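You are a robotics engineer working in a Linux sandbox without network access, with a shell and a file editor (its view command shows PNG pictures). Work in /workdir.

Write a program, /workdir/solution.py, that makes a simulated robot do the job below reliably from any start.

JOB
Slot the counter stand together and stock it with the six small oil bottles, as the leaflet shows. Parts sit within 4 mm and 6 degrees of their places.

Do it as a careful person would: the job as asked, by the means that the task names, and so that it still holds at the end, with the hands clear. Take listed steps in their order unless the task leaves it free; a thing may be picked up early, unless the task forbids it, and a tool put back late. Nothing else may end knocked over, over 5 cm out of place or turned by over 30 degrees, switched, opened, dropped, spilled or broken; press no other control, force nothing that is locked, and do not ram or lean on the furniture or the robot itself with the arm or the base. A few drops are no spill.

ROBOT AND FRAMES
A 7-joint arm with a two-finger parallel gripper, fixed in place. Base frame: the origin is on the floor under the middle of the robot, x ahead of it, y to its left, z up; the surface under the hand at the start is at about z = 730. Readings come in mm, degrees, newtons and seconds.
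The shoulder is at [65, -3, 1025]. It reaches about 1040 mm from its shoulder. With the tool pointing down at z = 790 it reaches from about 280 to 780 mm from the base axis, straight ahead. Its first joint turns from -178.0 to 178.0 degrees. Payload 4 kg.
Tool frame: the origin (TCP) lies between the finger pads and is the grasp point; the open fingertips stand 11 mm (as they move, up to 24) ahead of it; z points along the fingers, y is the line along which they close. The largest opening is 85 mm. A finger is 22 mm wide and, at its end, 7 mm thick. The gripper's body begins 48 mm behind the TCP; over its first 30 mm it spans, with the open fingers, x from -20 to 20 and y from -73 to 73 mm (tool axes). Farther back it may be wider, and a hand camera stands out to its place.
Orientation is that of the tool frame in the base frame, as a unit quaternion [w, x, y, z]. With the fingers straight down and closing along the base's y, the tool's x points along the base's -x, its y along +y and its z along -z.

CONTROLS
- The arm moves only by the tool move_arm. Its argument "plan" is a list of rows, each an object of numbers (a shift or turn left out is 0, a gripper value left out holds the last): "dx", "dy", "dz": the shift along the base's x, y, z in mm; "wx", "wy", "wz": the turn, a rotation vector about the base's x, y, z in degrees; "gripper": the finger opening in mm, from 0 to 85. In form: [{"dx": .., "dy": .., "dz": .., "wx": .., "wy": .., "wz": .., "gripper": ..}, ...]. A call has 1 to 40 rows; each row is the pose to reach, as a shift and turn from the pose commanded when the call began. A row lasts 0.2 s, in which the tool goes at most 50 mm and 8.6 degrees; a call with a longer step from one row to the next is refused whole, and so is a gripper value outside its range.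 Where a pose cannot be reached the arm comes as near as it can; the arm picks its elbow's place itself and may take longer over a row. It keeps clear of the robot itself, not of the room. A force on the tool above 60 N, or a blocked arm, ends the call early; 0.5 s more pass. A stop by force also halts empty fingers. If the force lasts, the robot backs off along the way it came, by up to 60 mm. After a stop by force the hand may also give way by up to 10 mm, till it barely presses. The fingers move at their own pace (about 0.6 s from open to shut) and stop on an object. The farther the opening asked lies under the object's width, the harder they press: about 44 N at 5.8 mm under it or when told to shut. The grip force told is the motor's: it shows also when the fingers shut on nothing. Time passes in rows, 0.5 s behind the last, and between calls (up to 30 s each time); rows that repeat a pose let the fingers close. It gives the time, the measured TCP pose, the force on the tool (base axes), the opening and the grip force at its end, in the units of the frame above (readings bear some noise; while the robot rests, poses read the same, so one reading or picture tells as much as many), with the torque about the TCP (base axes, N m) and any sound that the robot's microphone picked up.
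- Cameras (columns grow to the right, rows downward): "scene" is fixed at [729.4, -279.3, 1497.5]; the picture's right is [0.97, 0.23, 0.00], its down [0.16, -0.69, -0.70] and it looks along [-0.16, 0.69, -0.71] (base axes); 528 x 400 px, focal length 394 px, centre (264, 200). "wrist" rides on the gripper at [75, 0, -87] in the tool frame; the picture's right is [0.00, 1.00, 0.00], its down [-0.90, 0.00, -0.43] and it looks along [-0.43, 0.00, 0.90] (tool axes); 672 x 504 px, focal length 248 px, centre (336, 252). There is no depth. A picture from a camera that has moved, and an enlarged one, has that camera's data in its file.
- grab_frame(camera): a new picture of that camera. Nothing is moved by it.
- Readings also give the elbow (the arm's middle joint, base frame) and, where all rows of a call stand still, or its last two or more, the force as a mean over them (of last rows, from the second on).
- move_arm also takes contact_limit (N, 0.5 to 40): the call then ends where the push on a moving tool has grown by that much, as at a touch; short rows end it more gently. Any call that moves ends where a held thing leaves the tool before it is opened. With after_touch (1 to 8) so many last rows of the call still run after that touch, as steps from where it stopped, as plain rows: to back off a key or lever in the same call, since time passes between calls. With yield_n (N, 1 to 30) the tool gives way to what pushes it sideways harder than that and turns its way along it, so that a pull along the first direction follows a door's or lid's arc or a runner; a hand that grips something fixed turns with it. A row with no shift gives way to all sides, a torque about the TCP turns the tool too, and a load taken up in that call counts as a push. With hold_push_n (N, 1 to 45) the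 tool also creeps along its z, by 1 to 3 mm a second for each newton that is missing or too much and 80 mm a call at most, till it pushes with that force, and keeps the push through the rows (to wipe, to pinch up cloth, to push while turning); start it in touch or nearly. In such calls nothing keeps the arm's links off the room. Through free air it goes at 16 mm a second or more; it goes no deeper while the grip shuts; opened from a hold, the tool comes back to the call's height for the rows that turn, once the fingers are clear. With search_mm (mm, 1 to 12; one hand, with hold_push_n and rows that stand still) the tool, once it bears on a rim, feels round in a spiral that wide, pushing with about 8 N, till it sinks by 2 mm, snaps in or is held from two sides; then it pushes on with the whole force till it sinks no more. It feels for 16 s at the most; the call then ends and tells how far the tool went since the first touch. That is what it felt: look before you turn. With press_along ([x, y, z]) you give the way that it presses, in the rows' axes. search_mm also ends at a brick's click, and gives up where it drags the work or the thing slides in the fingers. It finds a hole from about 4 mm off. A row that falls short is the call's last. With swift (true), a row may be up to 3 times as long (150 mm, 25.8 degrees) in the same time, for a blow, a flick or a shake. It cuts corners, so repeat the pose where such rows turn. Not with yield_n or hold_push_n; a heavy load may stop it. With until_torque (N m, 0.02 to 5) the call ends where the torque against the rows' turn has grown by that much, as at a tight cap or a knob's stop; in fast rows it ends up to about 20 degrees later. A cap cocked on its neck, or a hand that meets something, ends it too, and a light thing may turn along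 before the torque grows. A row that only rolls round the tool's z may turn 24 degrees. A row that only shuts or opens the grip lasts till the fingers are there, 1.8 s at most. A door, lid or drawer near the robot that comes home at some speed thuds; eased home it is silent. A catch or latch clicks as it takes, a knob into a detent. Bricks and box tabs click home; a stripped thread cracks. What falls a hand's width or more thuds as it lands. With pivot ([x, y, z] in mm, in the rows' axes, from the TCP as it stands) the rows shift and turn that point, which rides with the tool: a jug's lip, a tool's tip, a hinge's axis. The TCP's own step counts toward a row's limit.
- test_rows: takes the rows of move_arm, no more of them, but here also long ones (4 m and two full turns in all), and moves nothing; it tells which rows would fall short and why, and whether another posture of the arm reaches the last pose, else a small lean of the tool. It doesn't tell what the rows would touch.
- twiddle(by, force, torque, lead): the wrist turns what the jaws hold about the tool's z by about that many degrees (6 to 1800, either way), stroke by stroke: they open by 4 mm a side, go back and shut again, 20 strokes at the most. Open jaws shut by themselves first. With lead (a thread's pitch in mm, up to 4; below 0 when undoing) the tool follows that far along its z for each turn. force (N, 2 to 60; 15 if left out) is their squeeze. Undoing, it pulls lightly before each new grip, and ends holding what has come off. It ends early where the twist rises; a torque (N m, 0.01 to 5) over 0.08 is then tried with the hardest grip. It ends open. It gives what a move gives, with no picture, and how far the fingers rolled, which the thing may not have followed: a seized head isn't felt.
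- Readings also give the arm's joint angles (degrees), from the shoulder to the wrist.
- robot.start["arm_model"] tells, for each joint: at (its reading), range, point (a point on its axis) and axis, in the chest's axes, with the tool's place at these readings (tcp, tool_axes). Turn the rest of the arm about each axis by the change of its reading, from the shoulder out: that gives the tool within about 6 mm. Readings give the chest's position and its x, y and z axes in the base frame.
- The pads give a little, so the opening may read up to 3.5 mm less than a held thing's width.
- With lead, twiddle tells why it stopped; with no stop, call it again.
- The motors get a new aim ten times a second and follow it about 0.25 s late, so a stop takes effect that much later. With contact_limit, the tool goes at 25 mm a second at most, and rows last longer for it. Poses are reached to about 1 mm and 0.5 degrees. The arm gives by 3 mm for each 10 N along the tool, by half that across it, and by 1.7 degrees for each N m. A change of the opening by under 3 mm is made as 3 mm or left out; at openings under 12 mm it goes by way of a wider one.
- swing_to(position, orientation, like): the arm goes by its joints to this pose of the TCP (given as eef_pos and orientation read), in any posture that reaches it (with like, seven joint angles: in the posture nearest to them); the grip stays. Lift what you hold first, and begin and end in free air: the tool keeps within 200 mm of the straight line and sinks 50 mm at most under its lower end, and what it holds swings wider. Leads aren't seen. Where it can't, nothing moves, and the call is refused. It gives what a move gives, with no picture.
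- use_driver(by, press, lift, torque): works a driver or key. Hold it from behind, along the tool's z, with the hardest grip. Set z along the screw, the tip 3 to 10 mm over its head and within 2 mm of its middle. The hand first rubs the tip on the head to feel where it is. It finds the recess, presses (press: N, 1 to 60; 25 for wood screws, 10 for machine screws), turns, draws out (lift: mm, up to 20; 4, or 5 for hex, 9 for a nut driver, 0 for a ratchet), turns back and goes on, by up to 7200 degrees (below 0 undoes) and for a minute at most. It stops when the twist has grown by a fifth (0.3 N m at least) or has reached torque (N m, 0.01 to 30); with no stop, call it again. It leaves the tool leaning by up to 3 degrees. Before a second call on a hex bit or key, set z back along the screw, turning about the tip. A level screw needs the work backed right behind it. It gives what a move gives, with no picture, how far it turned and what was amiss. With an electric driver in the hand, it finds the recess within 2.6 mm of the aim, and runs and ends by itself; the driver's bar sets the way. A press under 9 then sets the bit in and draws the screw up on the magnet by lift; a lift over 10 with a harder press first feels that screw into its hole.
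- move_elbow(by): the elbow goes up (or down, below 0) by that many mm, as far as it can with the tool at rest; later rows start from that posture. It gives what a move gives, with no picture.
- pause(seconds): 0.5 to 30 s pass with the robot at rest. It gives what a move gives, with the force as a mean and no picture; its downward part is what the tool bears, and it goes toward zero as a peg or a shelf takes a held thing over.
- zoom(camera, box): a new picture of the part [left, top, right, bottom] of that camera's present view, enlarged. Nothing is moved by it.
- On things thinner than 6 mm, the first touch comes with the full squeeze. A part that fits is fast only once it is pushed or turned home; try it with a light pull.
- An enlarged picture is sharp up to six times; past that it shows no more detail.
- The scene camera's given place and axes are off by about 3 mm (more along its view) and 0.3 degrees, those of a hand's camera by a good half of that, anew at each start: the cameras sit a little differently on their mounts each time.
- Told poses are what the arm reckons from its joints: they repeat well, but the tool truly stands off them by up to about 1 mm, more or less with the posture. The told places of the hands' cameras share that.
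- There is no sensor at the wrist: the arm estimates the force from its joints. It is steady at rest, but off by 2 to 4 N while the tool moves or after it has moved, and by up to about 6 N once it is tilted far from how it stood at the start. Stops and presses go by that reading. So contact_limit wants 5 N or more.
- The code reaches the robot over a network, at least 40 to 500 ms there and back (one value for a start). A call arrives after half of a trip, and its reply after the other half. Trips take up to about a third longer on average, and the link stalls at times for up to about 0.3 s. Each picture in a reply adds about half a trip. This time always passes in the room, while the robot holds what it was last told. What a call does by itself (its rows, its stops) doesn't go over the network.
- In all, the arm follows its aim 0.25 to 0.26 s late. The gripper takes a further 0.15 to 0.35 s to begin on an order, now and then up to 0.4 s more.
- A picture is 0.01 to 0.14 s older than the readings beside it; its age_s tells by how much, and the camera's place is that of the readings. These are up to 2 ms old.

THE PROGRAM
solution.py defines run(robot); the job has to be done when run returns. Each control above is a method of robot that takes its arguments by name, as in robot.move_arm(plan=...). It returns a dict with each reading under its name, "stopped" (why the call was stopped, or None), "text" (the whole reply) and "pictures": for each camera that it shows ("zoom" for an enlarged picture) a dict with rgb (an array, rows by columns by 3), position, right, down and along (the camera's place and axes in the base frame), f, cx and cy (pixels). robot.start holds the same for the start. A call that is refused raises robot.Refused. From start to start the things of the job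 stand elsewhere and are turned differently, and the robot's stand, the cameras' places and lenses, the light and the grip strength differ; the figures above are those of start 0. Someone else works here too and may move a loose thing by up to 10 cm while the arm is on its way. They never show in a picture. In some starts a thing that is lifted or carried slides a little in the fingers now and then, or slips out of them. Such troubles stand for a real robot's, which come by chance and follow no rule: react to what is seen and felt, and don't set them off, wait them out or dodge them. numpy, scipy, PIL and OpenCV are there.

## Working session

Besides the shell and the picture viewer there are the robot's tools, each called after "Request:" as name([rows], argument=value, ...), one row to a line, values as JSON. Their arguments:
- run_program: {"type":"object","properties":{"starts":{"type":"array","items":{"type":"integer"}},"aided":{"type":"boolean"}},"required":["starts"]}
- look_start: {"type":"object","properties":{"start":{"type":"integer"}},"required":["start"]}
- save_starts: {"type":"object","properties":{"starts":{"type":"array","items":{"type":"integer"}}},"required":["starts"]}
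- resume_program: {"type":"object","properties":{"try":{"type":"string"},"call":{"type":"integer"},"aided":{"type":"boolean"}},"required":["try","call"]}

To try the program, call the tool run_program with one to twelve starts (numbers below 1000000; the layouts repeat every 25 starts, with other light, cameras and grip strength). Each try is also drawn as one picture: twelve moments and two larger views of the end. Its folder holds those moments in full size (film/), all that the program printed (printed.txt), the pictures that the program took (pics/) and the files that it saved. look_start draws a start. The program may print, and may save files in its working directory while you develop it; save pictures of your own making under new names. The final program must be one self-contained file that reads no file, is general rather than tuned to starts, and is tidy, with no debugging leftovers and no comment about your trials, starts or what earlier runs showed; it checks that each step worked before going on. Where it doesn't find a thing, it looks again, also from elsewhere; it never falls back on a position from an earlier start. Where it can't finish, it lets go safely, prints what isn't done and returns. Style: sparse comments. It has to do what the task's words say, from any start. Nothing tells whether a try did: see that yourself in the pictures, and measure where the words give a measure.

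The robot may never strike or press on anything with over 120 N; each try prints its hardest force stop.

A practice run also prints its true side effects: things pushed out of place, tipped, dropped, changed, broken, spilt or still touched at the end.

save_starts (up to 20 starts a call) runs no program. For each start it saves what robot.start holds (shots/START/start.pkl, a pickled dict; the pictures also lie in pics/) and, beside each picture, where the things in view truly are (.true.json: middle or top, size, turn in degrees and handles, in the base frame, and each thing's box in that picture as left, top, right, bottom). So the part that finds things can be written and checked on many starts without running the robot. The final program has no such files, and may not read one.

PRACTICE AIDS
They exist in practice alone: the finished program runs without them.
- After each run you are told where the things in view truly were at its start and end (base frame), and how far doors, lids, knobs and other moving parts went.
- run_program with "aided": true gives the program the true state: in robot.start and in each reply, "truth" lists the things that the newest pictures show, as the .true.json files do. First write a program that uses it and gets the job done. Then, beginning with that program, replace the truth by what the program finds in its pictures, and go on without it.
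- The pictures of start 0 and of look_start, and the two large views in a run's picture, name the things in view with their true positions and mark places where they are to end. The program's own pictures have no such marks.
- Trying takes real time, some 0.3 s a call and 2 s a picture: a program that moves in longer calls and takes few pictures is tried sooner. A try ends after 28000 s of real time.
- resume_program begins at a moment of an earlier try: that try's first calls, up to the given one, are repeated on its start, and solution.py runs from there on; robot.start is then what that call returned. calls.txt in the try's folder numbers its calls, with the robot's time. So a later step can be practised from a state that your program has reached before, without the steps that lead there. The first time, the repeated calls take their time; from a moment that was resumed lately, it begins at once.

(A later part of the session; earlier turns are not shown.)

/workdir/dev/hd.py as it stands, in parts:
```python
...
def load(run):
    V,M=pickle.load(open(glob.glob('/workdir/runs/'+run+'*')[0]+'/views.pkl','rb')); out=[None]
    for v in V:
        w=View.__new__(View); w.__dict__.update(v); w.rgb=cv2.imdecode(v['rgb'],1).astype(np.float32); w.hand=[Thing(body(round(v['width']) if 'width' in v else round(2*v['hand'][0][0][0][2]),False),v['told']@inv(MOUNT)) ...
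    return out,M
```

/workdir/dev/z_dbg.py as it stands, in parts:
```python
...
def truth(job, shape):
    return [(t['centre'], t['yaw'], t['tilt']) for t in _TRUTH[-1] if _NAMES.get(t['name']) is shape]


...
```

```bash
cd /workdir; ls runs/042_start18 runs/042_start18/film | head -50; grep -v ' miss ' runs/042_start18/log.txt | cut -c1-170 | sed 's/  */ /g' | grep -nE 'side panel|foot|pushed|stage|stand' | head -60
```

```text
runs/042_start18:
calls.txt
film
film.png
log.txt
pics
printed.txt
solution.py
states.pkl
truth.pkl
views.pkl

runs/042_start18/film:
00_0s.png
01_43s.png
02_79s.png
03_161s.png
04_282s.png
05_433s.png
06_665s.png
07_918s.png
08_1196s.png
09_1398s.png
10_1635s.png
11_1872s.png
3:[2|9] found foot 1.2 [622.81 441.2 730. ] 128 
5:[12|39] foot [ 0.36 -0.25 0. 0. 0. -0. ] 0.97
6:[12|39] found side panel 1.6 [465.53 539.27 742. ] 49 
7:[12|39] found side panel 1.44 [682.09 244.9 742. ] 45 
25:[13|47] foot [ 0.79 -0.46 0. 0. 0. -0.07] 0.05
26:[18|62] foot [ 0. -0.02 0. 0. 0. 0.02] 0.99
27:[18|62] found side panel 1.88 [465.54 539.11 742. ] 49 
28:[18|62] found side panel 1.67 [682.19 245.11 742. ] 45 
42:[19|65] foot [-0.05 0.35 0. 0. 0. -0.02] 1.0
47:[20|73] foot [-0.11 -5.8 0. 0. 0. -1.11] 0.0
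48:[25|88] foot [-2.28 1.41 0. 0. 0. 0.14] 0.42
49:[25|88] restand [(0.99, np.float64(599.0), np.float64(425.0)), (0.46, np.float64(557.0), np.float64(430.0)), (0.46, np.float64(594.0), np.float64(383.0))]
50:[25|88] found side panel 1.85 [465.46 539.02 742. ] 49 
51:[25|88] found side panel 1.7 [682.1 244.67 742. ] 45 
66:[26|91] foot [-0.05 0.26 0. 0. 0. -0.03] 1.0
71:[27|99] foot [-0.4 0.03 0. 0. 0. 0.04] 0.75
72:[32|117] foot [-4.05 0.22 0. 0. 0. -0.29] 0.57
73:[32|117] found side panel 1.87 [465.55 539.04 742. ] 49 
74:[32|117] found side panel 1.69 [682.03 244.96 742. ] 45 
88:[36|129] foot [-9.22 -0.1 0. 0. 0. 0.03] 0.96
89:[36|129] found side panel 1.83 [465.61 538.95 742. ] 49 
90:[36|129] found side panel 1.7 [682.12 244.97 742. ] 45 
103:[37|132] foot [ 0.31 -0.36 0. 0. 0. -0.01] 1.0
105:[37|132] stage seat side panel 1
108:[37|135] pick side panel [ 2. 0. 81.56] lean 26 firm [ 54. 47. 0. 85. 6. 22. -11.]
115:[43|153] stand [-0.21 0.28 0. 0. 0. 0.04] 0.99
119:[43|158] pushed [ 0.01 0.36 0.31 -0.07 0.02 -0.28] [-0.1 2.2 0.4] [-0.49, 0.18, -0.11]
121:[44|163] foot [ 0.21 -0.38 0. 0. 0. 0.05] 1.0
122:[44|163] sits side panel [-0.22 0.16 0.17 0.04 0.16 -0.36] 0.85 
125:[44|163] stage seat side panel 1
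128:[44|166] pick side panel [ 2. 0. 81.56] lean 26 firm [ 16. 48. 0. 83. -26. 28. 50.]
135:[50|184] stand [-0.47 0.65 0. 0. 0. -0.06] 0.96
139:[50|189] pushed [ 0.15 -0.07 -0.37 -0.07 -0.11 0.02] [ 0.8 1.9 -1.1] [0.14, 0.03, -0.02]
141:[51|194] foot [ 0.74 -0.65 0. 0. 0. 0.04] 0.99
142:[51|194] sits side panel [-0.2 0.22 -0.06 0.02 0.25 -0.36] 0.85 
143:[51|194] sits side panel [-0.46 -0.05 0.21 -0.15 0.25 -0.08] 0.84 
146:[51|194] stage seat cross brace 1
156:[57|215] stand [-0.37 0.28 0. 0. 0. -0.06] 0.92
167:[58|233] foot [-0.19 -0.01 0. 0. 0. 0.07] 0.98
168:[58|233] sits side panel [-0.25 -0.46 0.55 -2.96 0.4 0.06] 0.84 
169:[58|233] sits side panel [-0.33 -0.2 0.61 -2.5 0.17 -0.05] 0.84 
175:[59|240] stand [-0.36 0.37 0. 0. 0. 0.11] 0.73
179:[60|249] foot [ 0.75 -0.36 0. 0. 0. -0.13] 1.0
180:[60|249] sits side panel [-0.18 -0.3 0.66 -2.43 0.28 -0.03] 0.84 
181:[60|249] sits side panel [-0.32 -0.01 0.55 -1.4 0.16 0. ] 0.86 
184:[61|253] stand [-0.52 0.14 0. 0. 0. 0.04] 0.84
188:[62|262] foot [ 0.47 -0.19 0. 0. 0. -0.04] 0.99
189:[62|262] sits side panel [-0.23 0.01 0.2 -0.14 0.14 -0.26] 0.86 
190:[62|262] sits side panel [-0.29 0.06 0.26 -0.08 0.19 0.16] 0.85 
194:[62|262] stage seat shelf 1
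204:[68|283] stand [0.13 0.19 0. 0. 0. 0.03] 0.83
210:[68|290] pushed [-0.04 -0.02 0.16 -0.01 0.36 0.07] [ 1. -0.9 -0.3] [0.14, 0.39, -0.07]
212:[69|295] foot [-0.19 -0.25 0. 0. 0. 0.02] 0.99
213:[69|295] sits side panel [-0.02 0.33 0.34 1.21 0.12 -0.03] 0.83 
214:[69|295] sits side panel [-0.3 -0.13 0.35 -0.1 0.18 -0.05] 0.87 
221:[70|302] stand [-0.82 0.14 0. 0. 0. 0.02] 0.76
226:[71|316] foot [ 0.83 -0.13 0. 0. 0. -0.02] 0.97
227:[71|316] sits side panel [-0.04 0.16 0.25 -0.63 0.12 0.23] 0.89 
228:[71|316] sits side panel [-0.33 -0.1 0.4 -0.24 0.15 -0.01] 0.86 
232:[72|320] stand [-0.43 0.18 0. 0. 0. 0.02] 0.83
```

```bash
cd /workdir; cat dev/b_shapes.py
```

```text
# ---------------------------------------------------------------- shapes

def edge(a, b, n1, n2, step=3.):
    """Samples along an edge: point, direction and the normals of the two faces."""
    a, b = np.array(a, float), np.array(b, float)
    length = norm(b - a)
    if length < 3.5:
        return []
    n = max(1, int((length - 2) / step))
    return [(a + (b - a) * (1 + (length - 2) * (i + .5) / n) / length, (b - a) / length, n1, n2)
            for i in range(n)]


def prism(profile, axis, low, high):
    """Edges of a counter-clockwise outline drawn out along the axis (1: y, 2: z)."""
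    def lift(p, c):
        return np.insert(np.array(p, float), axis, c)
    pts = np.array(profile, float)
    runs = np.roll(pts, -1, 0) - pts
    normals = runs[:, ::-1] * (1, -1) / norm(runs, axis=1)[:, None]
    out = []
    for i, p in enumerate(pts):
        side = lift(normals[i], 0)
        for c, way in ((low, -1), (high, 1)):
            out += edge(lift(p, c), lift(p + runs[i], c), side, lift((0, 0), way))
        out += edge(lift(p, low), lift(p, high), lift(normals[i - 1], 0), side, (high - low) / 7)
    return out


def circle(x, radius, z, n, outward=1, up=1):
    out = []
    for a in np.arange(n) * 2 * np.pi / n:
        r = np.array([np.cos(a), np.sin(a), 0.])
        out.append((r * radius + (x, 0, z), np.array([-r[1], r[0], 0.]), r * outward, np.array([0., 0., up])))
    return out


def rectangle(x0, x1, y0, y1):
    return [(x0, y0), (x1, y0), (x1, y1), (x0, y1)]


def corners(box):
    return np.array(list(itertools.product(*np.reshape(box, (3, 2)))), float)


def grid(xs, ys, zs):
    return list(itertools.product(xs, ys, zs))


def ring(radius, z, n):
    return [sample[0] for sample in circle(0, radius, z, n)]


def along_rim(profile, axis, level, depth):
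    """Points that lie `depth` inside an outline (outside, if below 0), at a level on the axis."""
    outline, out = np.array(profile, np.float32), []
    for a, b in zip(outline, np.roll(outline, -1, 0)):
        n = round(norm(b - a) / 14)
        for t in (np.arange(n) + .5) / max(n, 1):
            p = a + (b - a) * t + (b - a)[::-1] * (-1, 1) / norm(b - a) * depth
            if cv2.pointPolygonTest(outline, tuple(map(float, p)), True) / depth > .9:
                out.append(np.insert(p, axis, level))
    return out


def wire(boxes, step=9.):
    """Points along the edges of boxes."""
    out = []
    for box in boxes:
        for a, b in itertools.combinations(corners(box), 2):
            if np.count_nonzero(a != b) == 1:
                out.append(np.linspace(a, b, int(norm(b - a) / step) + 2))
    return np.vstack(out)


COLOURS = ('brown', 'red', 'blue', 'green', 'yellow', 'black', 'white')


class Shape:
    """Edges to fit, boxes (x0, x1, y0, y1, z0, z1) that fill the body, and points on and off its colour.

    `inside` and `outside` suit the part as it stands, seen from above; `on` and `off` suit any pose.
    """

    def __init__(self, name, colour, edges, boxes, inside=(), outside=(), on=(), off=()):
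        self.name, self.colour = name, COLOURS.index(colour)
        self.points, self.tangents, self.n1, self.n2 = (np.array(c, float) for c in zip(*edges))
        self.colours = np.full(len(self.points), self.colour)
        self.boxes = np.array(boxes, float)
        self.wire, self.core = wire(self.boxes), wire(self.boxes + (1.5, -1.5) * 3)
        self.inside, self.outside, self.on, self.off = (np.array(p, float) for p in (inside, outside, on, off))
        self.low, self.high = self.boxes[:, 0::2].min(0), self.boxes[:, 1::2].max(0)
        self.middle = (self.low + self.high) / 2
        size = self.high - self.low
        self.radii = np.sqrt(size @ size - size ** 2) / 2
        self.leeway = np.r_[7, 7, 7, np.minimum(np.degrees(7 / self.radii), 12)]
        self.rounds = []

    @staticmethod
    def joined(members):
        """One shape from (shape, pose) pairs that lie square to each other."""
        edges, boxes = [], []
        for shape, T in members:
            edges += zip(apply(T, shape.points), *(v @ T[:3, :3].T for v in (shape.tangents, shape.n1, shape.n2)))
            for box in shape.boxes:
                c = apply(T, corners(box))
                boxes.append(np.c_[c.min(0), c.max(0)].ravel())
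        whole = Shape('stand', 'brown', edges, boxes)
        whole.colours = np.concatenate([shape.colours for shape, _ in members])
        return whole


SPAN, BOARD_END = 95., 113.
FOOT_HEIGHT, TAB, CAP = 20., 12., 11.8
POCKETS = (-57., 0., 57.)


def make_foot():
    edges = prism(rectangle(-125, 125, -95, 95), 2, 0, FOOT_HEIGHT)
    edges = [e for e in edges if e[0][2] > 1]
    for x in (-SPAN, SPAN):
        slot = rectangle(x - 5.1, x + 5.1, -45.6, 45.6)[::-1]
        edges += [e for e in prism(slot, 2, 0, FOOT_HEIGHT) if e[0][2] > FOOT_HEIGHT - 1]
    return Shape('foot', 'brown', edges, [(-125, 125, -95, 95, 0, FOOT_HEIGHT)],
                 grid((0, -60, 60, -118, 118), (0, -88, 88), (20,)),
                 grid((-135, 135), (-80, 0, 80), (20,)) + grid((-110, -40, 40, 110), (-105, 105), (20,)))


def make_panel():
    def fork(x, top):
        return [(x + 11, top - 1.5), (x + 9.5, top), (x + 5.1, top), (x + 3.6, top - 1.5), (x + 3.6, top - 14),
                (x - 3.6, top - 14), (x - 3.6, top - 1.5), (x - 5.1, top), (x - 9.5, top), (x - 11, top - 1.5)]
    outline = ([(-89, TAB), (-45, TAB), (-45, 1.5), (-43.5, 0), (43.5, 0), (45, 1.5), (45, TAB), (89, TAB)]
               + fork(78, 207) + [(67, 74), (44.1, 74), (42.6, 72.5), (42.6, 47), (35.4, 47), (35.4, 72.5),
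                                  (33.9, 74), (11, 74)] + fork(0, 112) + [(-11, 32), (-67, 32)] + fork(-78, 70))
    blocks = [(-45, 45, 0, TAB), (-89, 89, TAB, 32), (-89, -67, 32, 70), (-11, 11, 32, 112),
              (11, 67, 32, 74), (67, 89, 32, 207)]
    return Shape('side panel', 'red', prism(outline, 1, -4.5, 4.5),
                 [(x0, x1, -4.5, 4.5, z0, z1) for x0, x1, z0, z1 in blocks],
                 grid((25,), (0,), (65,)) + grid((-82, -40, 0, 40, 82), (0,), (22,)) + grid((-78,), (0,), (52,))
                 + grid((0,), (0,), (60, 92)) + grid((55,), (0,), (65,)) + grid((78,), (0,), (70, 110, 150, 188)),
                 grid((-100,), (0,), (20, 65)) + grid((102,), (0,), (150, 205)) + grid((-78,), (-14, 14), (72,))
                 + grid((0,), (-14, 14), (114,)) + grid((78,), (-16, 16), (209,)),
                 along_rim(outline, 1, 0, 4), along_rim(outline, 1, 0, -7))


def make_board(name, colour, height, notch):
    outline = [(-BOARD_END, 0)]
    for x in (-SPAN, SPAN):
        outline += [(x - 6.6, 0), (x - 5.1, 1.5), (x - 5.1, notch), (x + 5.1, notch), (x + 5.1, 1.5), (x + 6.6, 0)]
    outline += [(BOARD_END, 0), (BOARD_END, height - 3), (BOARD_END - 3, height),
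                (3 - BOARD_END, height), (-BOARD_END, height - 3)]
    return Shape(name, colour, prism(outline, 1, -3, 3), [(-BOARD_END, BOARD_END, -3, 3, 0, height)],
                 grid((0, -36, 36, -72, 72, -108, 108), (0,), (height - 3, height - 12)),
                 grid((-122, 122), (0,), (height, height - 10)) + grid((-90, 0, 90), (-14, 14), (height + 4,)),
                 along_rim(outline, 1, 0, 3), along_rim(outline, 1, 0, -5))


def make_shelf():
    outline = rectangle(-105, 105, -27, 27)
    edges = prism(outline, 2, 6, 12)
    for x in POCKETS:
        edges += circle(x, 20.5, 12, 36, outward=-1)
    return Shape('shelf', 'white', edges, [(-105, 105, -27, 27, 6, 12), (-90, 90, -27, 27, 0, 6)],
                 grid((28, -28, -99, 99), (0, -21, 21), (12,)),
                 grid((-113, 113), (-15, 15), (12,)) + grid((-90, -30, 30, 90), (-35, 35), (12,)),
                 along_rim(outline, 2, 9, 3), along_rim(outline, 2, 9, -7))


def make_bottle(name, colour):
    edges = circle(0, CAP, 115.7, 48) + circle(0, 19.2, 38, 48, up=0) + circle(0, 19.2, 74, 48, up=0)
    boxes = [(-a, a, -b, b, 0, 90) for a, b in ((18, 6), (13.4, 13.4), (6, 18))]
    boxes += [(-a, a, -b, b, 90, 115.5) for a, b in ((11, 4), (8.2, 8.2), (4, 11))]
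    shape = Shape(name, colour, edges, boxes, [(0, 0, 114), (0, 0, 106), (0, 0, 56)] + ring(8, 116, 6),
                  ring(27, 116, 10), ring(8, 106, 6) + ring(8, 112, 6) + ring(14, 44, 6) + ring(14, 68, 6),
                  ring(20, 111, 8) + ring(6, 125, 4) + ring(28, 56, 8))
    shape.rounds, shape.leeway[5] = [(CAP, 102, 115), (19.2, 39, 73)], 0
    return shape


FOOT, PANEL, SHELF = make_foot(), make_panel(), make_shelf()
BRACE = make_board('cross brace', 'blue', 36, 18)
GREEN_RAIL = make_board('green rail', 'green', 28, 12)
YELLOW_RAIL = make_board('yellow rail', 'yellow', 28, 12)
SIGN = make_board('sign board', 'black', 55, 12)
BOARDS = (BRACE, SIGN, GREEN_RAIL, YELLOW_RAIL)
GREEN_BOTTLE = make_bottle('green bottle', 'green')
YELLOW_BOTTLE = make_bottle('yellow bottle', 'yellow')
RACK = Shape('rack', 'white', prism(rectangle(-50, 50, -60, 60), 2, 0, 12),
             [(-50, 50, -60, 60, 0, 12), (-41, -29, -60, 60, 12, 24), (29, 41, -60, 60, 12, 24)])


def fingertip(width):
    """How far the fingertips stand ahead of the TCP."""
    return np.sqrt(57. ** 2 - (width / 2 - 6) ** 2) - 32.8


class Body:
    """The hand at one opening, as boxes in the tool frame: all of it, or what its camera can see."""
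    colour = None

    def __init__(self, width, whole):
        tip, h = fingertip(width), width / 2
        finger = [(11, h, h + 7.5, tip - 38, tip), (11, h + 7, h + 14, tip - 40, tip - 6),
                  (20, max(h - 16, min(h, 6)), h + 15, -70, tip - 37), (14, h + 14, h + 24, tip - 58, tip - 39),
                  (14, h + 20, h + 32, tip - 62, tip - 45), (12, 20, h / 2 + 48, -70, tip - 55),
                  (12, 20, max(64, h + 31), -95, tip - 68)]
        boxes = [(-x, x, *sorted((side * y0, side * y1)), z0, z1) for x, y0, y1, z0, z1 in finger for side in (1, -1)]
        boxes.append((-20, 20, -20, 20, -78, -48))
        if whole:
            boxes += [(-a, a, -b, b, -300, -78) for a, b in ((45, 20), (35, 35), (20, 45))]
            boxes += [(-68, -38, -19, 19, -112, -72), (56, 97, -19, 19, -122, -76), (40, 86, -47, 47, -205, -138)]
        else:
            boxes.append((-68, 38, -38, 38, -112, -74))
        self.boxes = np.array(boxes, float)
        self.wire = wire(self.boxes)


@functools.lru_cache(None)
def body(width, whole=True):
    return Body(width, whole)


class Thing:
    def __init__(self, shape, pose):
        self.shape, self.pose = shape, pose

    def points(self):
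        return apply(self.pose, self.shape.wire)

    def middle(self):
        return apply(self.pose, self.shape.middle)

    def overlaps(self, other):
        return box_distance(apply(inv(other.pose) @ self.pose, self.shape.core), other.shape.boxes) < -.5


def box_distance(points, boxes):
    beyond = np.maximum(boxes[:, 0::2] - points[:, None], points[:, None] - boxes[:, 1::2])
    return (norm(np.maximum(beyond, 0), axis=2) + np.minimum(beyond.max(2), 0)).min()


def gap(a, a_pose, b, b_pose, enough=30.):
    """The least distance between two bodies, up to `enough`."""
    least, T = enough, inv(b_pose) @ a_pose
    for one, other, pose in ((a, b, T), (b, a, inv(T))):
        p = apply(pose, one.wire)
        low, high = other.boxes[:, 0::2].min(0), other.boxes[:, 1::2].max(0)
        p = p[np.all((p > low - least) & (p < high + least), axis=1)]
        if len(p):
            least = min(least, box_distance(p, other.boxes))
    return least
```

```bash
cd /workdir; grep -v ' miss ' runs/042_start18/log.txt | cut -c1-170 | sed 's/  */ /g' | grep -nE 'sits side panel|stage|TROUBLE|plumbed|squared' | sed -n '20,140p' | cut -c1-110; python -c "
import pickle
t=pickle.load(open('runs/042_start18/truth.pkl','rb')); print(type(t), len(t))"
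```

```text
227:[71|316] sits side panel [-0.04 0.16 0.25 -0.63 0.12 0.23] 0.89 
228:[71|316] sits side panel [-0.33 -0.1 0.4 -0.24 0.15 -0.01] 0.86 
234:[72|326] plumbed 0 [-0.08 1.75 0.15] [1.1 4.4 2.4]
237:[73|331] sits side panel [-0.17 0.12 0.22 0.14 0.12 0.12] 0.87 
238:[73|331] sits side panel [-0.44 -0.04 0.23 -0.03 0.27 0. ] 0.87 
243:[73|331] stage seat shelf 1
262:[80|364] sits side panel [-0.41 0.2 0.09 1.12 0.21 0.11] 0.85 
263:[80|364] sits side panel [-0.43 -0.12 0.25 0.11 0.09 -0.05] 0.88 
273:[81|377] plumbed -10.817636722969576 [-7.33 -0.2 0.47] [ 2.7 -4.5 1.7]
274:[81|381] plumbed 0 [-1.22 0.42 -0.02] [-1.2 2.7 3.6]
277:[82|386] sits side panel [-0.58 0.01 0.2 -1.03 0.18 -0.1 ] 0.87 
278:[82|386] sits side panel [-0.44 0.08 0.24 0.29 0.13 -0.02] 0.87 
285:[83|396] plumbed 0 [-1.39 -1.23 0.42] [-3.8 2.4 2.1]
288:[84|401] sits side panel [-0.47 -0. 0.12 -0.15 0.2 -0.2 ] 0.88 
289:[84|401] sits side panel [-0.41 -0.02 0.36 0.44 0.09 -0.06] 0.88 
295:[84|401] stage seat green rail 1
314:[91|434] sits side panel [-0.45 0.14 0.25 0.15 0.22 -0.28] 0.85 
315:[91|434] sits side panel [-0.57 -0.17 0.46 -0.16 0.16 -0.35] 0.89 
322:[91|434] stage seat yellow rail 1
341:[98|467] sits side panel [-0.56 0.29 0.09 0.17 0.18 -0.29] 0.84 
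342:[98|467] sits side panel [-0.65 -0.25 0.27 -0.39 0.1 -0.19] 0.88 
350:[98|467] stage seat green bottle 1
366:[103|495] sits side panel [-0.54 0.25 0.1 0.15 0.21 -0.32] 0.82 
367:[103|495] sits side panel [-0.71 -0.24 0.26 -0.36 0.14 -0.21] 0.87 
376:[103|495] stage seat green bottle 1
392:[108|523] sits side panel [ 1.37 -0.33 0.08 -0.13 1.01 -0.02] 0.81 
393:[108|523] sits side panel [ 1.65 0.41 0.24 -0.06 0.86 -0.25] 0.83 
403:[108|523] stage seat green bottle 1
419:[113|551] sits side panel [ 1.48 -0.43 0.11 -0.16 1.15 -0.05] 0.84 
420:[113|551] sits side panel [ 1.84 0.57 0.25 0.13 0.86 -0.15] 0.85 
431:[113|551] stage seat yellow bottle 1
447:[118|579] sits side panel [ 1.67 -0.4 -0.13 -0.19 0.99 -0.11] 0.86 
448:[118|579] sits side panel [ 1.84 0.57 0.07 0.14 0.86 -0.16] 0.87 
460:[118|579] stage seat yellow bottle 1
476:[123|607] sits side panel [-0.54 0.32 -0.16 0.16 0.2 -0.22] 0.93 
477:[123|607] sits side panel [-0.47 0.04 0.03 -0.07 0.11 0.01] 0.88 
490:[123|607] stage lodged green bottle 2
496:[124|615] TROUBLE the green bottle is not where it was None
533:[140|666] sits side panel [ 2.75 0.18 0.06 0.08 0.31 -0.27] 0.88 
534:[140|666] sits side panel [ 2.56 0.05 0.26 -0.05 0.32 -0.13] 0.86 
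556:[144|682] stage lodged green bottle 4
570:[147|703] sits side panel [ 2.87 0.2 0.08 0.11 0.31 -0.25] 0.89 
571:[147|703] sits side panel [ 2.86 0.11 0.33 0. 0.21 -0.05] 0.87 
584:[147|703] stage seat yellow bottle 1
600:[152|731] sits side panel [ 2.87 0.23 -0.15 0.1 0.26 -0.21] 0.89 
601:[152|731] sits side panel [ 2.89 0.23 0.03 0.06 0.26 -0.03] 0.92 
615:[152|731] stage seat sign board 1
632:[158|762] squared [ 0.29 3.71 -0.24] [-2.7 -4.2 7. ]
635:[159|767] sits side panel [ 3.07 0.11 0.41 0.13 0.06 -0.19] 0.85 
636:[159|767] sits side panel [ 3.09 0.29 0.28 -0.05 0.14 0. ] 0.9 
651:[162|776] sits side panel [ 2.91 0.17 0.2 0.09 0.26 -0.15] 0.87 
652:[162|776] sits side panel [ 3.07 0.12 0.38 -0.1 0.16 -0.07] 0.88 
<class 'list'> 162
```

```bash
cd /workdir; cat dev/e_plan.py
```

```text
# ---------------------------------------------------------------- the plan

class Seat:
    """A part's place in the stand (x along the shelves, y to the back), and the heights where it enters a gap."""

    def __init__(self, shape, x, y, z, entries, yaw=0., dodge=0.):
        self.shape, self.entries, self.dodge = shape, entries, dodge
        self.depth, self.ledge = max(entries), min(entries)
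        self.pose = frame(x, y, FOOT_HEIGHT - TAB + z, yaw)

    def way_down(self, z, bottom, radius):
        """Offsets along a narrow helix, which is slow at the entries, so that no edge sticks on a rim."""
        offsets = []
        while z > bottom:
            z = max(bottom, z - (.2 if any(-5.5 < z - entry < 2 for entry in self.entries) else 1.))
            angle, r = len(offsets) * np.pi / 4, radius * min(1., (z - bottom) / 1.5)
            offsets.append((r * np.cos(angle), r * np.sin(angle), z))
        return offsets


FORK = (26, 14, 12)
STEPS = [*(Seat(PANEL, x, 0, 0, (TAB,), yaw=90) for x in (-SPAN, SPAN)),
         Seat(BRACE, 0, 39, 29, (45, 27, 18)),
         Seat(SHELF, 0, -39, 26, (38, 6), dodge=8), Seat(SHELF, 0, 39, 68, (38, 6), dodge=8),
         Seat(GREEN_RAIL, 0, 0, 86, FORK), Seat(YELLOW_RAIL, 0, -78, 44, FORK),
         *(Seat(GREEN_BOTTLE, x, 39, 74, (6,)) for x in POCKETS),
         *(Seat(YELLOW_BOTTLE, x, -39, 32, (6,)) for x in POCKETS),
         Seat(SIGN, 0, 78, 181, FORK)]
LEFT, RIGHT = PANELS = STEPS[:2]
KIT = (PANEL, *BOARDS, SHELF, GREEN_BOTTLE, YELLOW_BOTTLE)
RACK_SLOTS = {PANEL: 42., BRACE: 0., SIGN: 0., GREEN_RAIL: -42., YELLOW_RAIL: -42.}


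def hold(x, tips, lean, width):
    """The tool over x, leaning toward +x, with the lowest corner of its fingers at the height `tips`."""
    a = np.radians(lean)
    return tool_at(x, 0, tips + fingertip(width) * np.cos(a) + 11 * abs(np.sin(a)), 0, lean)


class Grip:
    """A way to hold a part: the tool's pose and its way off in the part's frame, and how little it is liked.

    Only a firm grip is true enough for a seat; the others serve to set a fallen part upright.
    """

    def __init__(self, cost, tool, width, opening, away, firm=False):
        self.cost, self.tool, self.firm = cost, tool, firm
        self.width, self.opening, self.away = width, opening, np.array(away, float)

    def rolled(self):
        return Grip(self.cost + .5, self.tool @ frame(yaw=180), self.width, self.opening, self.away)


def flat_grips(x, z, half, sides, width, leans):
    """Grips on the edges of a part that lies on a face, with the fingertips just over the table."""
    ways = []
    for face, side, lean in itertools.product((1, -1), sides, leans):
        table, a = twist((x, face * half, z, face * 90, 0, 0)) @ frame(yaw=side), np.radians(lean)
        tool = table @ hold((11 * np.cos(a) - fingertip(width) * np.sin(a)) * (lean > 0), .5, lean, width)
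        ways.append(Grip(2 + abs(lean - 30) / 15 + abs(x) / 80, tool, width, width + 20, (0, -face * 45, 0)))
    return ways


@functools.lru_cache(None)
def grips(shape):
    """The ways to hold a part, best first."""
    top = shape.high[2]
    if shape is PANEL:
        ways = [Grip(abs(lean - 26) / 8, hold(2, 55, lean, 9), 9, 30, (0, 0, 70), True) for lean in (26, 34)]
        for x, z in ((0, 97), (78, 110), (78, 160)):
            ways += flat_grips(x, z, 4.5, (90, 270), 22, (0, 22, 30, 38))
    elif shape is SHELF:
        ways = [Grip(abs(lean - 6) / 6 + abs(x) / 15, hold(x, 2, lean, 54), 54, 70, (0, 0, 50), not x)
                for lean in (-6, 0, 6) for x in (0, -60, 60)]
        for x, lean, side in itertools.product((0, -45, 45, -80, 80), (0, 20, 35, 48), (0, 180)):
            cost, turn = 2 + lean / 20 + abs(x) / 40, frame(x, yaw=side)
            ways.append(Grip(cost, turn @ hold(0, 2 if lean else 6, lean, 54), 54, 66, (0, 0, 50)))
            turn = turn @ twist((0, 0, 6, 90, 0, 0))
            ways.append(Grip(cost + 1, turn @ hold(0, 10, lean, 12), 12, 30, apply(turn, (0, 0, 45)) - turn[:3, 3]))
    elif shape.rounds:
        ways = [Grip(abs(lean - 15) / 10, hold(-16 * np.sin(np.radians(lean)), 100, lean, 2 * CAP), 2 * CAP, 42,
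                     (0, 0, 35) if lean < 50 else (-42, 0, 0), lean < 50)
                for lean in (5, 15, 25, 33, 40, 46, 55, 65, 78, 90)]
        ways += [Grip(5 + abs(lean - 60) / 30, tool_at(0, 0, 55, 0, lean) @ frame(z=-14), 38.4, 54, (-45, 0, 0))
                 for lean in (45, 60, 75, 90, 105, 120, 135)]
    else:
        ways = [Grip(abs(lean - 16) / 8 + (25 - cover) / 6 + abs(x) / 10,
                     hold(x - .25 * lean, max(6, top - cover), lean, 6), 6, 22, (0, 0, top + 10), lean < 30)
                for lean in (16, 24, 35, 45, 54) for cover in (25, 18, 13) for x in (0, -25, 25, -50, 50)]
        for x in (0, -55, 55):
            ways += flat_grips(x, top / 2, 3, (0, 180), top, (0, 22, 30, 38))[:8]
    ways += [grip.rolled() for grip in ways if not grip.firm]
    ways = [grip for grip in ways if grip.firm or gap(body(grip.opening), grip.tool, shape, np.eye(4)) > 2]
    return sorted(ways, key=lambda grip: grip.cost)


POST_GRIPS = [Grip(abs(lean - 25) / 10, hold(78 - 16 * np.sin(np.radians(lean)), 188, lean, 9), 9, 30, (0, 0, 40), True)
              for lean in (15, 25, 35, 45)]


def drags(thing):
    """Ways to draw a lying part along with shut fingers, each with the bearings that it may go in.

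    They press on its top; a bottle, which rolls, is also raked from behind.
    """
    shape, pose, ways = thing.shape, thing.pose, []
    spot = apply(pose, (25, 0, 55) if shape is PANEL else shape.middle)
    top = max(z for z in range(60) if box_distance(apply(inv(pose), [spot + (0, 0, z)]), shape.boxes) <= 0)
    axis = yaw_of(pose @ frame(pitch=90))
    for side, lean in itertools.product(range(0, 360, 30), (0, 20, 35, 48)):
        a, level = np.radians(lean), inv(pose) @ frame(*spot, axis + side)
        corner = (11 * np.cos(a) - fingertip(0) * np.sin(a)) * (lean > 0)
        away = pose[2, :3] * 40
        ways.append((Grip(0, level @ hold(corner, top, lean, 0), 0, 0, away),
                     axis + np.arange(0, 360, 180 if shape.rounds else 20), 12))
        if shape.rounds and side % 180 == 90:
            ways.append((Grip(0, level @ hold(corner + (24 if lean else 35), .36 * lean - 8, lean, 0), 0, 0, away),
                         [axis + side + 180], 0))
    return ways


def turns(shape):
    """Turns about the upright that leave a part looking the same."""
    return [frame(yaw=yaw) for yaw in range(0, 360, 15 if shape.rounds else 360 if shape is PANEL else 180)]


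def nearest_turn(shape, place, pose):
    return max(turns(shape), key=lambda turn: np.sum((place @ turn)[:3, :3] * pose[:3, :3]))


def workable(base, margin):
    """Whether the arm reaches every seat of a stand at this pose."""
    def spare(seat, turn):
        tool = base @ seat.pose @ turn @ grips(seat.shape)[0].tool
        return min(slack(tool), slack(shifted(tool, z=seat.depth + 14)))
    return all(max(spare(seat, turn) for turn in turns(seat.shape)) > margin for seat in STEPS if not seat.shape.rounds)


def strain(pose, grip, rise):
    """How badly it suits the arm to hold a part at a pose, and to come there from above."""
    tool, hand = pose @ grip.tool, body(grip.opening).wire
    if np.any(apply(tool, hand)[:, 2] < TABLE + np.where(hand[:, 2] < -40, 5, .5)):
        return np.inf
    spare = min(slack(tool), slack(shifted(tool, z=rise)))
    above = (within_reach(shifted(tool, z=z)) for z in (50, 100, 160) if tool[2, 3] + z < 1000)
    if spare <= 0 or any(slack(T) < -5 for T in above):
        return np.inf
    return max(0, 20 - spare) / 10 + abs(roll(tool)) / 120 + twisted(tool)


def room(pose, grip, things):
    """The least gap, up to 12 mm, that the open hand leaves to things on its way to a part at a pose."""
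    tool, away, least = pose @ grip.tool, pose[:3, :3] @ grip.away, 12.
    near = [t for t in things if norm(t.middle()[:2] - apply(tool, (0, 0, -100))[:2]) < 350]
    for shift, thing in itertools.product((0 * away, .2 * away, .5 * away, away, away + (0, 0, 45)), near):
        if least > 1:
            least = gap(body(grip.opening), within_reach(shifted(tool, *shift)), thing.shape, thing.pose, least)
    return least


def blocked(thing, shift, things):
    """Whether a part, moved by a shift, would run into one of these things."""
    steps = np.linspace(0, shift, int(norm(shift) / 8) + 2)[1:]
    for other in things:
        least = gap(thing.shape, thing.pose, other.shape, other.pose, 4) - 1.5
        if any(gap(thing.shape, shifted(thing.pose, *step), other.shape, other.pose, 4) < least for step in steps):
            return True
    return False


def headroom(points, things, floor, margin):
    """How far points have to rise to pass over a height and these things."""
    rise = floor - points[:, 2].min()
    for thing in things:
        longest = thing.pose[:3, np.argmax(norm(thing.pose[:2, :3], axis=0) * (thing.shape.high - thing.shape.low))]
        flat = frame(*thing.pose[:2, 3], 0, np.degrees(np.arctan2(longest[1], longest[0])))
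        p = apply(inv(flat), points)
        for box in thing.shape.boxes:
            c = apply(inv(flat) @ thing.pose, corners(box))
            over = np.all((p[:, :2] > c[:, :2].min(0) - 16) & (p[:, :2] < c[:, :2].max(0) + 16), axis=1)
            if over.any():
                rise = max(rise, c[:, 2].max() + margin - p[over, 2].min())
    return rise


def on_floor(shape, pose, floor):
    return shifted(pose, z=floor - apply(pose, np.vstack([shape.wire, shape.points]))[:, 2].min())


def settled(thing):
    """The part laid exactly level on the table or in a rack, if it nearly lies so."""
    shape, pose, middle = thing.shape, thing.pose, thing.middle()
    if shape.rounds:
        pose = pose @ frame(yaw=np.degrees(np.arctan2(-pose[2, 1], -pose[2, 0])))
    axis = pose[:3, np.abs(pose[2, :3]).argmax()]
    level = twist(np.r_[middle, np.degrees(np.cross(axis * np.sign(axis[2]), (0, 0, 1)))]) @ frame(*-middle) @ pose
    for floor in (TABLE, RACKED):
        rest = on_floor(shape, level, floor)
        if norm(apply(rest, shape.wire) - apply(pose, shape.wire), axis=1).max() < (6.5 if shape.rounds else 3.5):
            return Thing(shape, rest)
    return Thing(shape, pose)
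```

```bash
cd /workdir; grep -v ' miss ' runs/042_start18/log.txt | cut -c1-170 | sed 's/  */ /g' | sed -n '360,570p' | grep -E 'foot|stand|stage|TROUBLE|sight|pick|pushed|eased|sits green bottle|lens' | cut -c1-120; cat dev/vw.py; cat dev/z_dbg.py
```

```text
[102|486] stand [-0.2 0.09 0. 0. 0. -0. ] 0.83
[102|488] eased 1.4 [-0.43 1.74 3.61] lag 0.2 [-0.9 0.2 -2.8] False
[102|489] eased 1.4 [0.11 0.8 1.01] lag 1.0 [-0.6 0.3 -2.1] False
[102|490] pushed [-0.16 0.53 0.61 0.07 0.04 -0.28] [-1. 0.3 -1.1] [0.05, -0.21, -0.17]
[103|495] foot [ 0.27 -0.14 0. 0. 0. 0.01] 0.92
[103|495] sits green bottle [-0.47 2.24 -1.81 0.26 0.02 0. ] 0.88 
[103|495] stage seat green bottle 1
[103|498] pick green bottle [ -6.76 0. 126.31] lean 25 firm [14. 64. 0. 40. -1. 51. 1.]
[104|503] sight [0.09 0.42 0. 0. 0. 0. ] 1.0 
[105|507] sight [-0.11 -0.05 0. 0. 0. 0. ] 1.0 
[107|514] stand [-0.26 0.25 0. 0. 0. 0.02] 0.85
[107|516] eased 1.4 [-1.21 0.95 3.5 ] lag 0.1 [-1.5 0.3 -2.9] False
[107|517] eased 1.4 [-0.12 0.12 0.91] lag 0.9 [ 0. -0.8 -3. ] False
[107|518] pushed [-0.08 0.33 -0.19 -0.18 -0.1 -0.11] [ 0.4 -0.7 -1.4] [0.1, 0.11, -0.12]
[108|523] foot [ 0.55 -3.66 0. 0. 0. -0.08] 0.79
[108|523] sits green bottle [-0.55 5.47 -1.59 0.24 0.01 0. ] 0.85 
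[108|523] sits green bottle [ 0.49 5.17 -0.01 0.44 -0.07 0. ] 0.96 
[108|523] stage seat green bottle 1
[108|526] pick green bottle [ -4.14 0. 125.94] lean 15 firm [ 5. 43. 0. 81. 8. 42. -25.]
[109|531] sight [ 0.52 0.25 0. 0. 0. -0. ] 0.86 
[110|535] sight [-0.19 0.16 0. 0. 0. -0. ] 0.91 
[112|542] stand [-0.94 0.82 0. 0. 0. 0.06] 0.6
[112|544] eased 1.4 [-0.62 0.49 3.29] lag -0.1 [ 0.8 -2.3 -4.3] False
[112|545] eased 1.4 [ 0.33 -0.59 0. ] lag 0.0 [ 0.5 0.9 -2.6] False
[112|546] pushed [ 0.32 -0.25 -0.31 -0.24 -0.07 -0.04] [ 0.3 1.3 -0.9] [-0.06, 0.24, -0.13]
[113|551] foot [ 0.66 -0.82 0. 0. 0. -0.01] 0.83
[113|551] sits green bottle [-0.48 5.92 -1.87 0.16 -0. -0. ] 0.88 
[113|551] sits green bottle [ 0.52 5.57 -0.4 0.37 0. -0. ] 1.0 
[113|551] sits green bottle [ 0.51 5.5 -1.61 0.07 -0.03 -0. ] 0.9 
[113|551] stage seat yellow bottle 1
[113|554] pick yellow bottle [ -4.14 0. 125.94] lean 15 firm [ 46. 26. 0. 115. 0. 23. -1.]
[114|559] sight [-0.23 -0.2 0. 0. 0. 0. ] 0.94 
[115|563] sight [ 0.1 -0.24 0. 0. 0. 0. ] 0.93 
[117|570] stand [-0.46 0.41 0. 0. 0. -0.07] 0.77
[117|572] eased 1.4 [-0.82 0.66 3.11] lag -0.3 [-0.5 -0.8 -2.5] False
[117|573] eased 1.4 [0.77 0.69 1.22] lag 1.2 [-1.2 -1.1 1.2] False
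[117|574] pushed [-0.07 0.59 0.31 0.03 -0.02 0.02] [-0.9 -0.8 0.1] [0.15, -0.12, -0.09]
[118|579] foot [ 0.74 -0.54 0. 0. 0. 0.05] 0.83
[118|579] sits green bottle [-0.57 6.65 -3.17 0.08 -0.15 -0. ] 0.88 
[118|579] sits green bottle [ 0.51 5.65 -0.84 0.31 -0.08 -0. ] 1.0 
[118|579] sits green bottle [ 0.45 5.52 -1.86 0.03 -0.03 -0. ] 0.91 
[118|579] stage seat yellow bottle 1
[118|582] pick yellow bottle [ -4.14 0. 125.94] lean 15 firm [68. 48. 0. 71. -3. 46. 9.]
[119|587] sight [ 0.03 0.51 0. 0. 0. -0. ] 1.0 
[120|591] sight [-0.13 -0.01 0. 0. 0. 0. ] 1.0 
[122|598] stand [-0.56 0.63 0. 0. 0. -0.01] 0.74
[122|600] eased 1.4 [-1.49 1.2 3.35] lag -0.1 [ 0.6 -1.2 -1.4] False
[122|601] eased 1.4 [-0.79 0.44 0.26] lag 0.2 [ 0.7 0. -2.4] False
[122|602] pushed [-0.73 0.86 -0.25 0.1 0.13 0.15] [ 0.6 1. -1.6] [-0.27, 0.11, -0.35]
[123|607] foot [0.52 3. 0. 0. 0. 0. ] 0.95
[123|607] sits green bottle [-0.54 2.33 -2.19 0.21 0.02 0. ] 0.85 
[123|607] sits green bottle [ 0.65 3.71 -4.09 -0.21 -0.09 -0. ] 0.99 
[123|607] sits green bottle [ 0.41 1.7 -1.62 0.11 -0.04 0. ] 0.91 
[123|607] stage lodged green bottle 2
[123|610] pick green bottle [ -4.14 0. 125.94] lean 15 firm [37. 36. 0. 78. -0. 51. 1.]
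[124|615] sight [-4.1 0.45 -0. -0. 0. -0. ] 0.55 
[124|615] TROUBLE the green bottle is not where it was None
[129|633] foot [-0.5 -0.25 0. 0. 0. 0.01] 0.85
[133|645] foot [ 0.02 -0.42 0. 0. 0. 0.02] 0.8
[140|666] foot [ 0.52 -2.8 0. 0. 0. -0.01] 0.82
[140|666] sits green bottle [-0.2 4.45 0.65 0.69 0.15 0. ] 0.84 
[140|666] sits green bottle [ 0.22 3.94 1.37 0.62 -0.23 0. ] 0.67 
[144|682] stage lodged green bottle 4
[144|685] pick green bottle [ -4.14 0. 125.94] lean 15 firm [ 43. 39. 0. 73. 13. 58. -52.]
[145|690] sight [ 0.48 -0.1 -0. 0. -0. 0. ] 0.96 
[146|694] sight [-0.3 -0.23 -0. 0. -0. 0. ] 0.85 
[146|697] eased 1.4 [ 0.14 -0.28 1.03] lag 1.0 [ 1.3 -1. 1.7] False
[146|698] pushed [ 0.26 -0.25 1.03 -0.14 0. 0.14] [ 1.9 -1.1 0.5] [0.14, 0.44, -0.2]
[147|703] foot [-0.16 -0.1 0. 0. 0. 0.01] 0.82
import sys,pickle,cv2,numpy as np
exec(open('/workdir/dev/lib.py').read())
run=glob.glob('/workdir/runs/'+sys.argv[1]+'*')[0]; nc=int(sys.argv[2]); sc=float(sys.argv[3])
V,M=pickle.load(open(run+'/views.pkl','rb')); ims=[]
for a in sys.argv[4:]:
    i=int(a.rstrip('r'))-1; im=cv2.imdecode(V[i]['rgb'],1); im=cv2.resize(im,None,fx=sc,fy=sc,interpolation=cv2.INTER_AREA if sc<1 else cv2.INTER_CUBIC)
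    if not a.endswith('r'):
        for k,n,pose,px in M:
            if k==i:
                for p in px: cv2.circle(im,tuple(np.round(((p+.5)*sc-.5)*16).astype(int)),10,(0,255,255),-1,cv2.LINE_AA,4)
    cv2.putText(im,str(i+1),(3,14),0,.5,(255,0,255)); ims.append(im)
mont(ims,nc)


import pickle, time, resource
_STATES = {}
_ALLSTEPS = list(STEPS)
np.set_printoptions(precision=2, suppress=True, linewidth=200)
_LOG, _VIEWS, _MARKS, _TRUTH, _CALLS = [], [], [], [[]], []
_NAMES = {'stand foot': FOOT, 'side panel': PANEL, 'cross brace': BRACE, 'yellow price rail': YELLOW_RAIL,
          'green price rail': GREEN_RAIL, 'sign board': SIGN, 'bottle shelf': SHELF,
          'small palm oil bottle': YELLOW_BOTTLE, 'small coconut oil bottle': GREEN_BOTTLE}


def log(*a):
    _LOG.append(f'[{len(_VIEWS)}|{len(_CALLS)}] ' + ' '.join(str(x) for x in a))


def keep(job, view):
    view.index = len(_VIEWS)
    _VIEWS.append((dict(rgb=cv2.imencode('.jpg', view.rgb.astype(np.uint8), [1, 97, cv2.IMWRITE_JPEG_SAMPLING_FACTOR, cv2.IMWRITE_JPEG_SAMPLING_FACTOR_444])[1], told=view.told, pose=view.pose, f=view.f, centre=view.centre, wood=view.wood), job.arm.reply.get('time'), job.load and job.load.shape.name, job.load and job.load.pose, job.base, job.arm.width))


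def mark(view, shape, pose, others=()):
    i = view.index
    e = Edges(view, shape, pose, 1, others)
    _MARKS.append((i, shape.name, pose, e.pixels))


def snap(job):
    _STATES[len(_CALLS)] = dict(base=job.base, ground=job.ground, racks=[t.pose for t in job.racks], loose=[(KIT.index(t.shape), t.pose) for t in job.loose],
                                placed={_ALLSTEPS.index(s): T for s, T in job.placed.items()})


def truth(job, shape):
    return [(t['centre'], t['yaw'], t['tilt']) for t in _TRUTH[-1] if _NAMES.get(t['name']) is shape]


def off(job, shape, pose):
    d = [(np.array(c) - apply(pose, shape.middle), tilt) for c, yaw, tilt in truth(job, shape)]
    if not d:
        return ''
    e, tilt = min(d, key=lambda d: norm(d[0]))
    return f'err {(e @ pose[:3, :3]).round(1)} tilt {tilt}'


class Spy:
    def __init__(self, robot):
        self.robot, self.start, self.Refused = robot, robot.start, robot.Refused

    def __getattr__(self, name):
        def call(**k):
            r = getattr(self.robot, name)(**k)
            _CALLS.append(name)
            if name in ('zoom', 'grab_frame'):
                _TRUTH.append(r.get('truth') or [])
            if 'sound' in r.get('text', '') or 'heard' in r.get('text', ''):
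                log('   SOUND', [l for l in r['text'].splitlines() if 'sound' in l or 'heard' in l])
            return r
        return call


def dump(job):
    open('log.txt', 'w').write('\n'.join(_LOG) + '\n')
    V = [dict(v, width=w,
              time=t, held=h, grip=g, base=b) for v, t, h, g, b, w in _VIEWS]
    pickle.dump((V, _MARKS), open('views.pkl', 'wb'))
    pickle.dump(_TRUTH[1:], open('truth.pkl', 'wb'))
    print([l[:90] for l in _LOG if 'TROUBLE' in l][:6], len(job.placed), 'done')
    print('views', len(V), 'time', job.arm.reply.get('time'), 'cpu', round(time.process_time()), 'MB', resource.getrusage(0).ru_maxrss // 1024)
    pickle.dump(_STATES, open('states.pkl', 'wb'))


def tell(job):
    job.robot.pause(seconds=2)
    r = job.robot.grab_frame(camera='scene')
    for t in r.get('truth') or []:
        if t['name'] in _NAMES and t['tilt'] > 3:
            log('   LIES', t['name'], t['centre'], t['yaw'], t['tilt'])
            print('lies', t['name'], t['centre'], t['tilt'])


def built_truth(job):
    out = []
    for t in _TRUTH[-1]:
        p = apply(inv(job.base), t['centre'])
        if t['name'] in _NAMES and t['name'] != 'stand foot' and 'bottle' not in t['name'][-6:] and abs(p[0]) < 125 and abs(p[1]) < 95:
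            out.append(f"{t['name'][:2]}({p[0]:.0f},{t['centre'][2]:.0f})t{t['tilt']}")
    return ' '.join(out)
```

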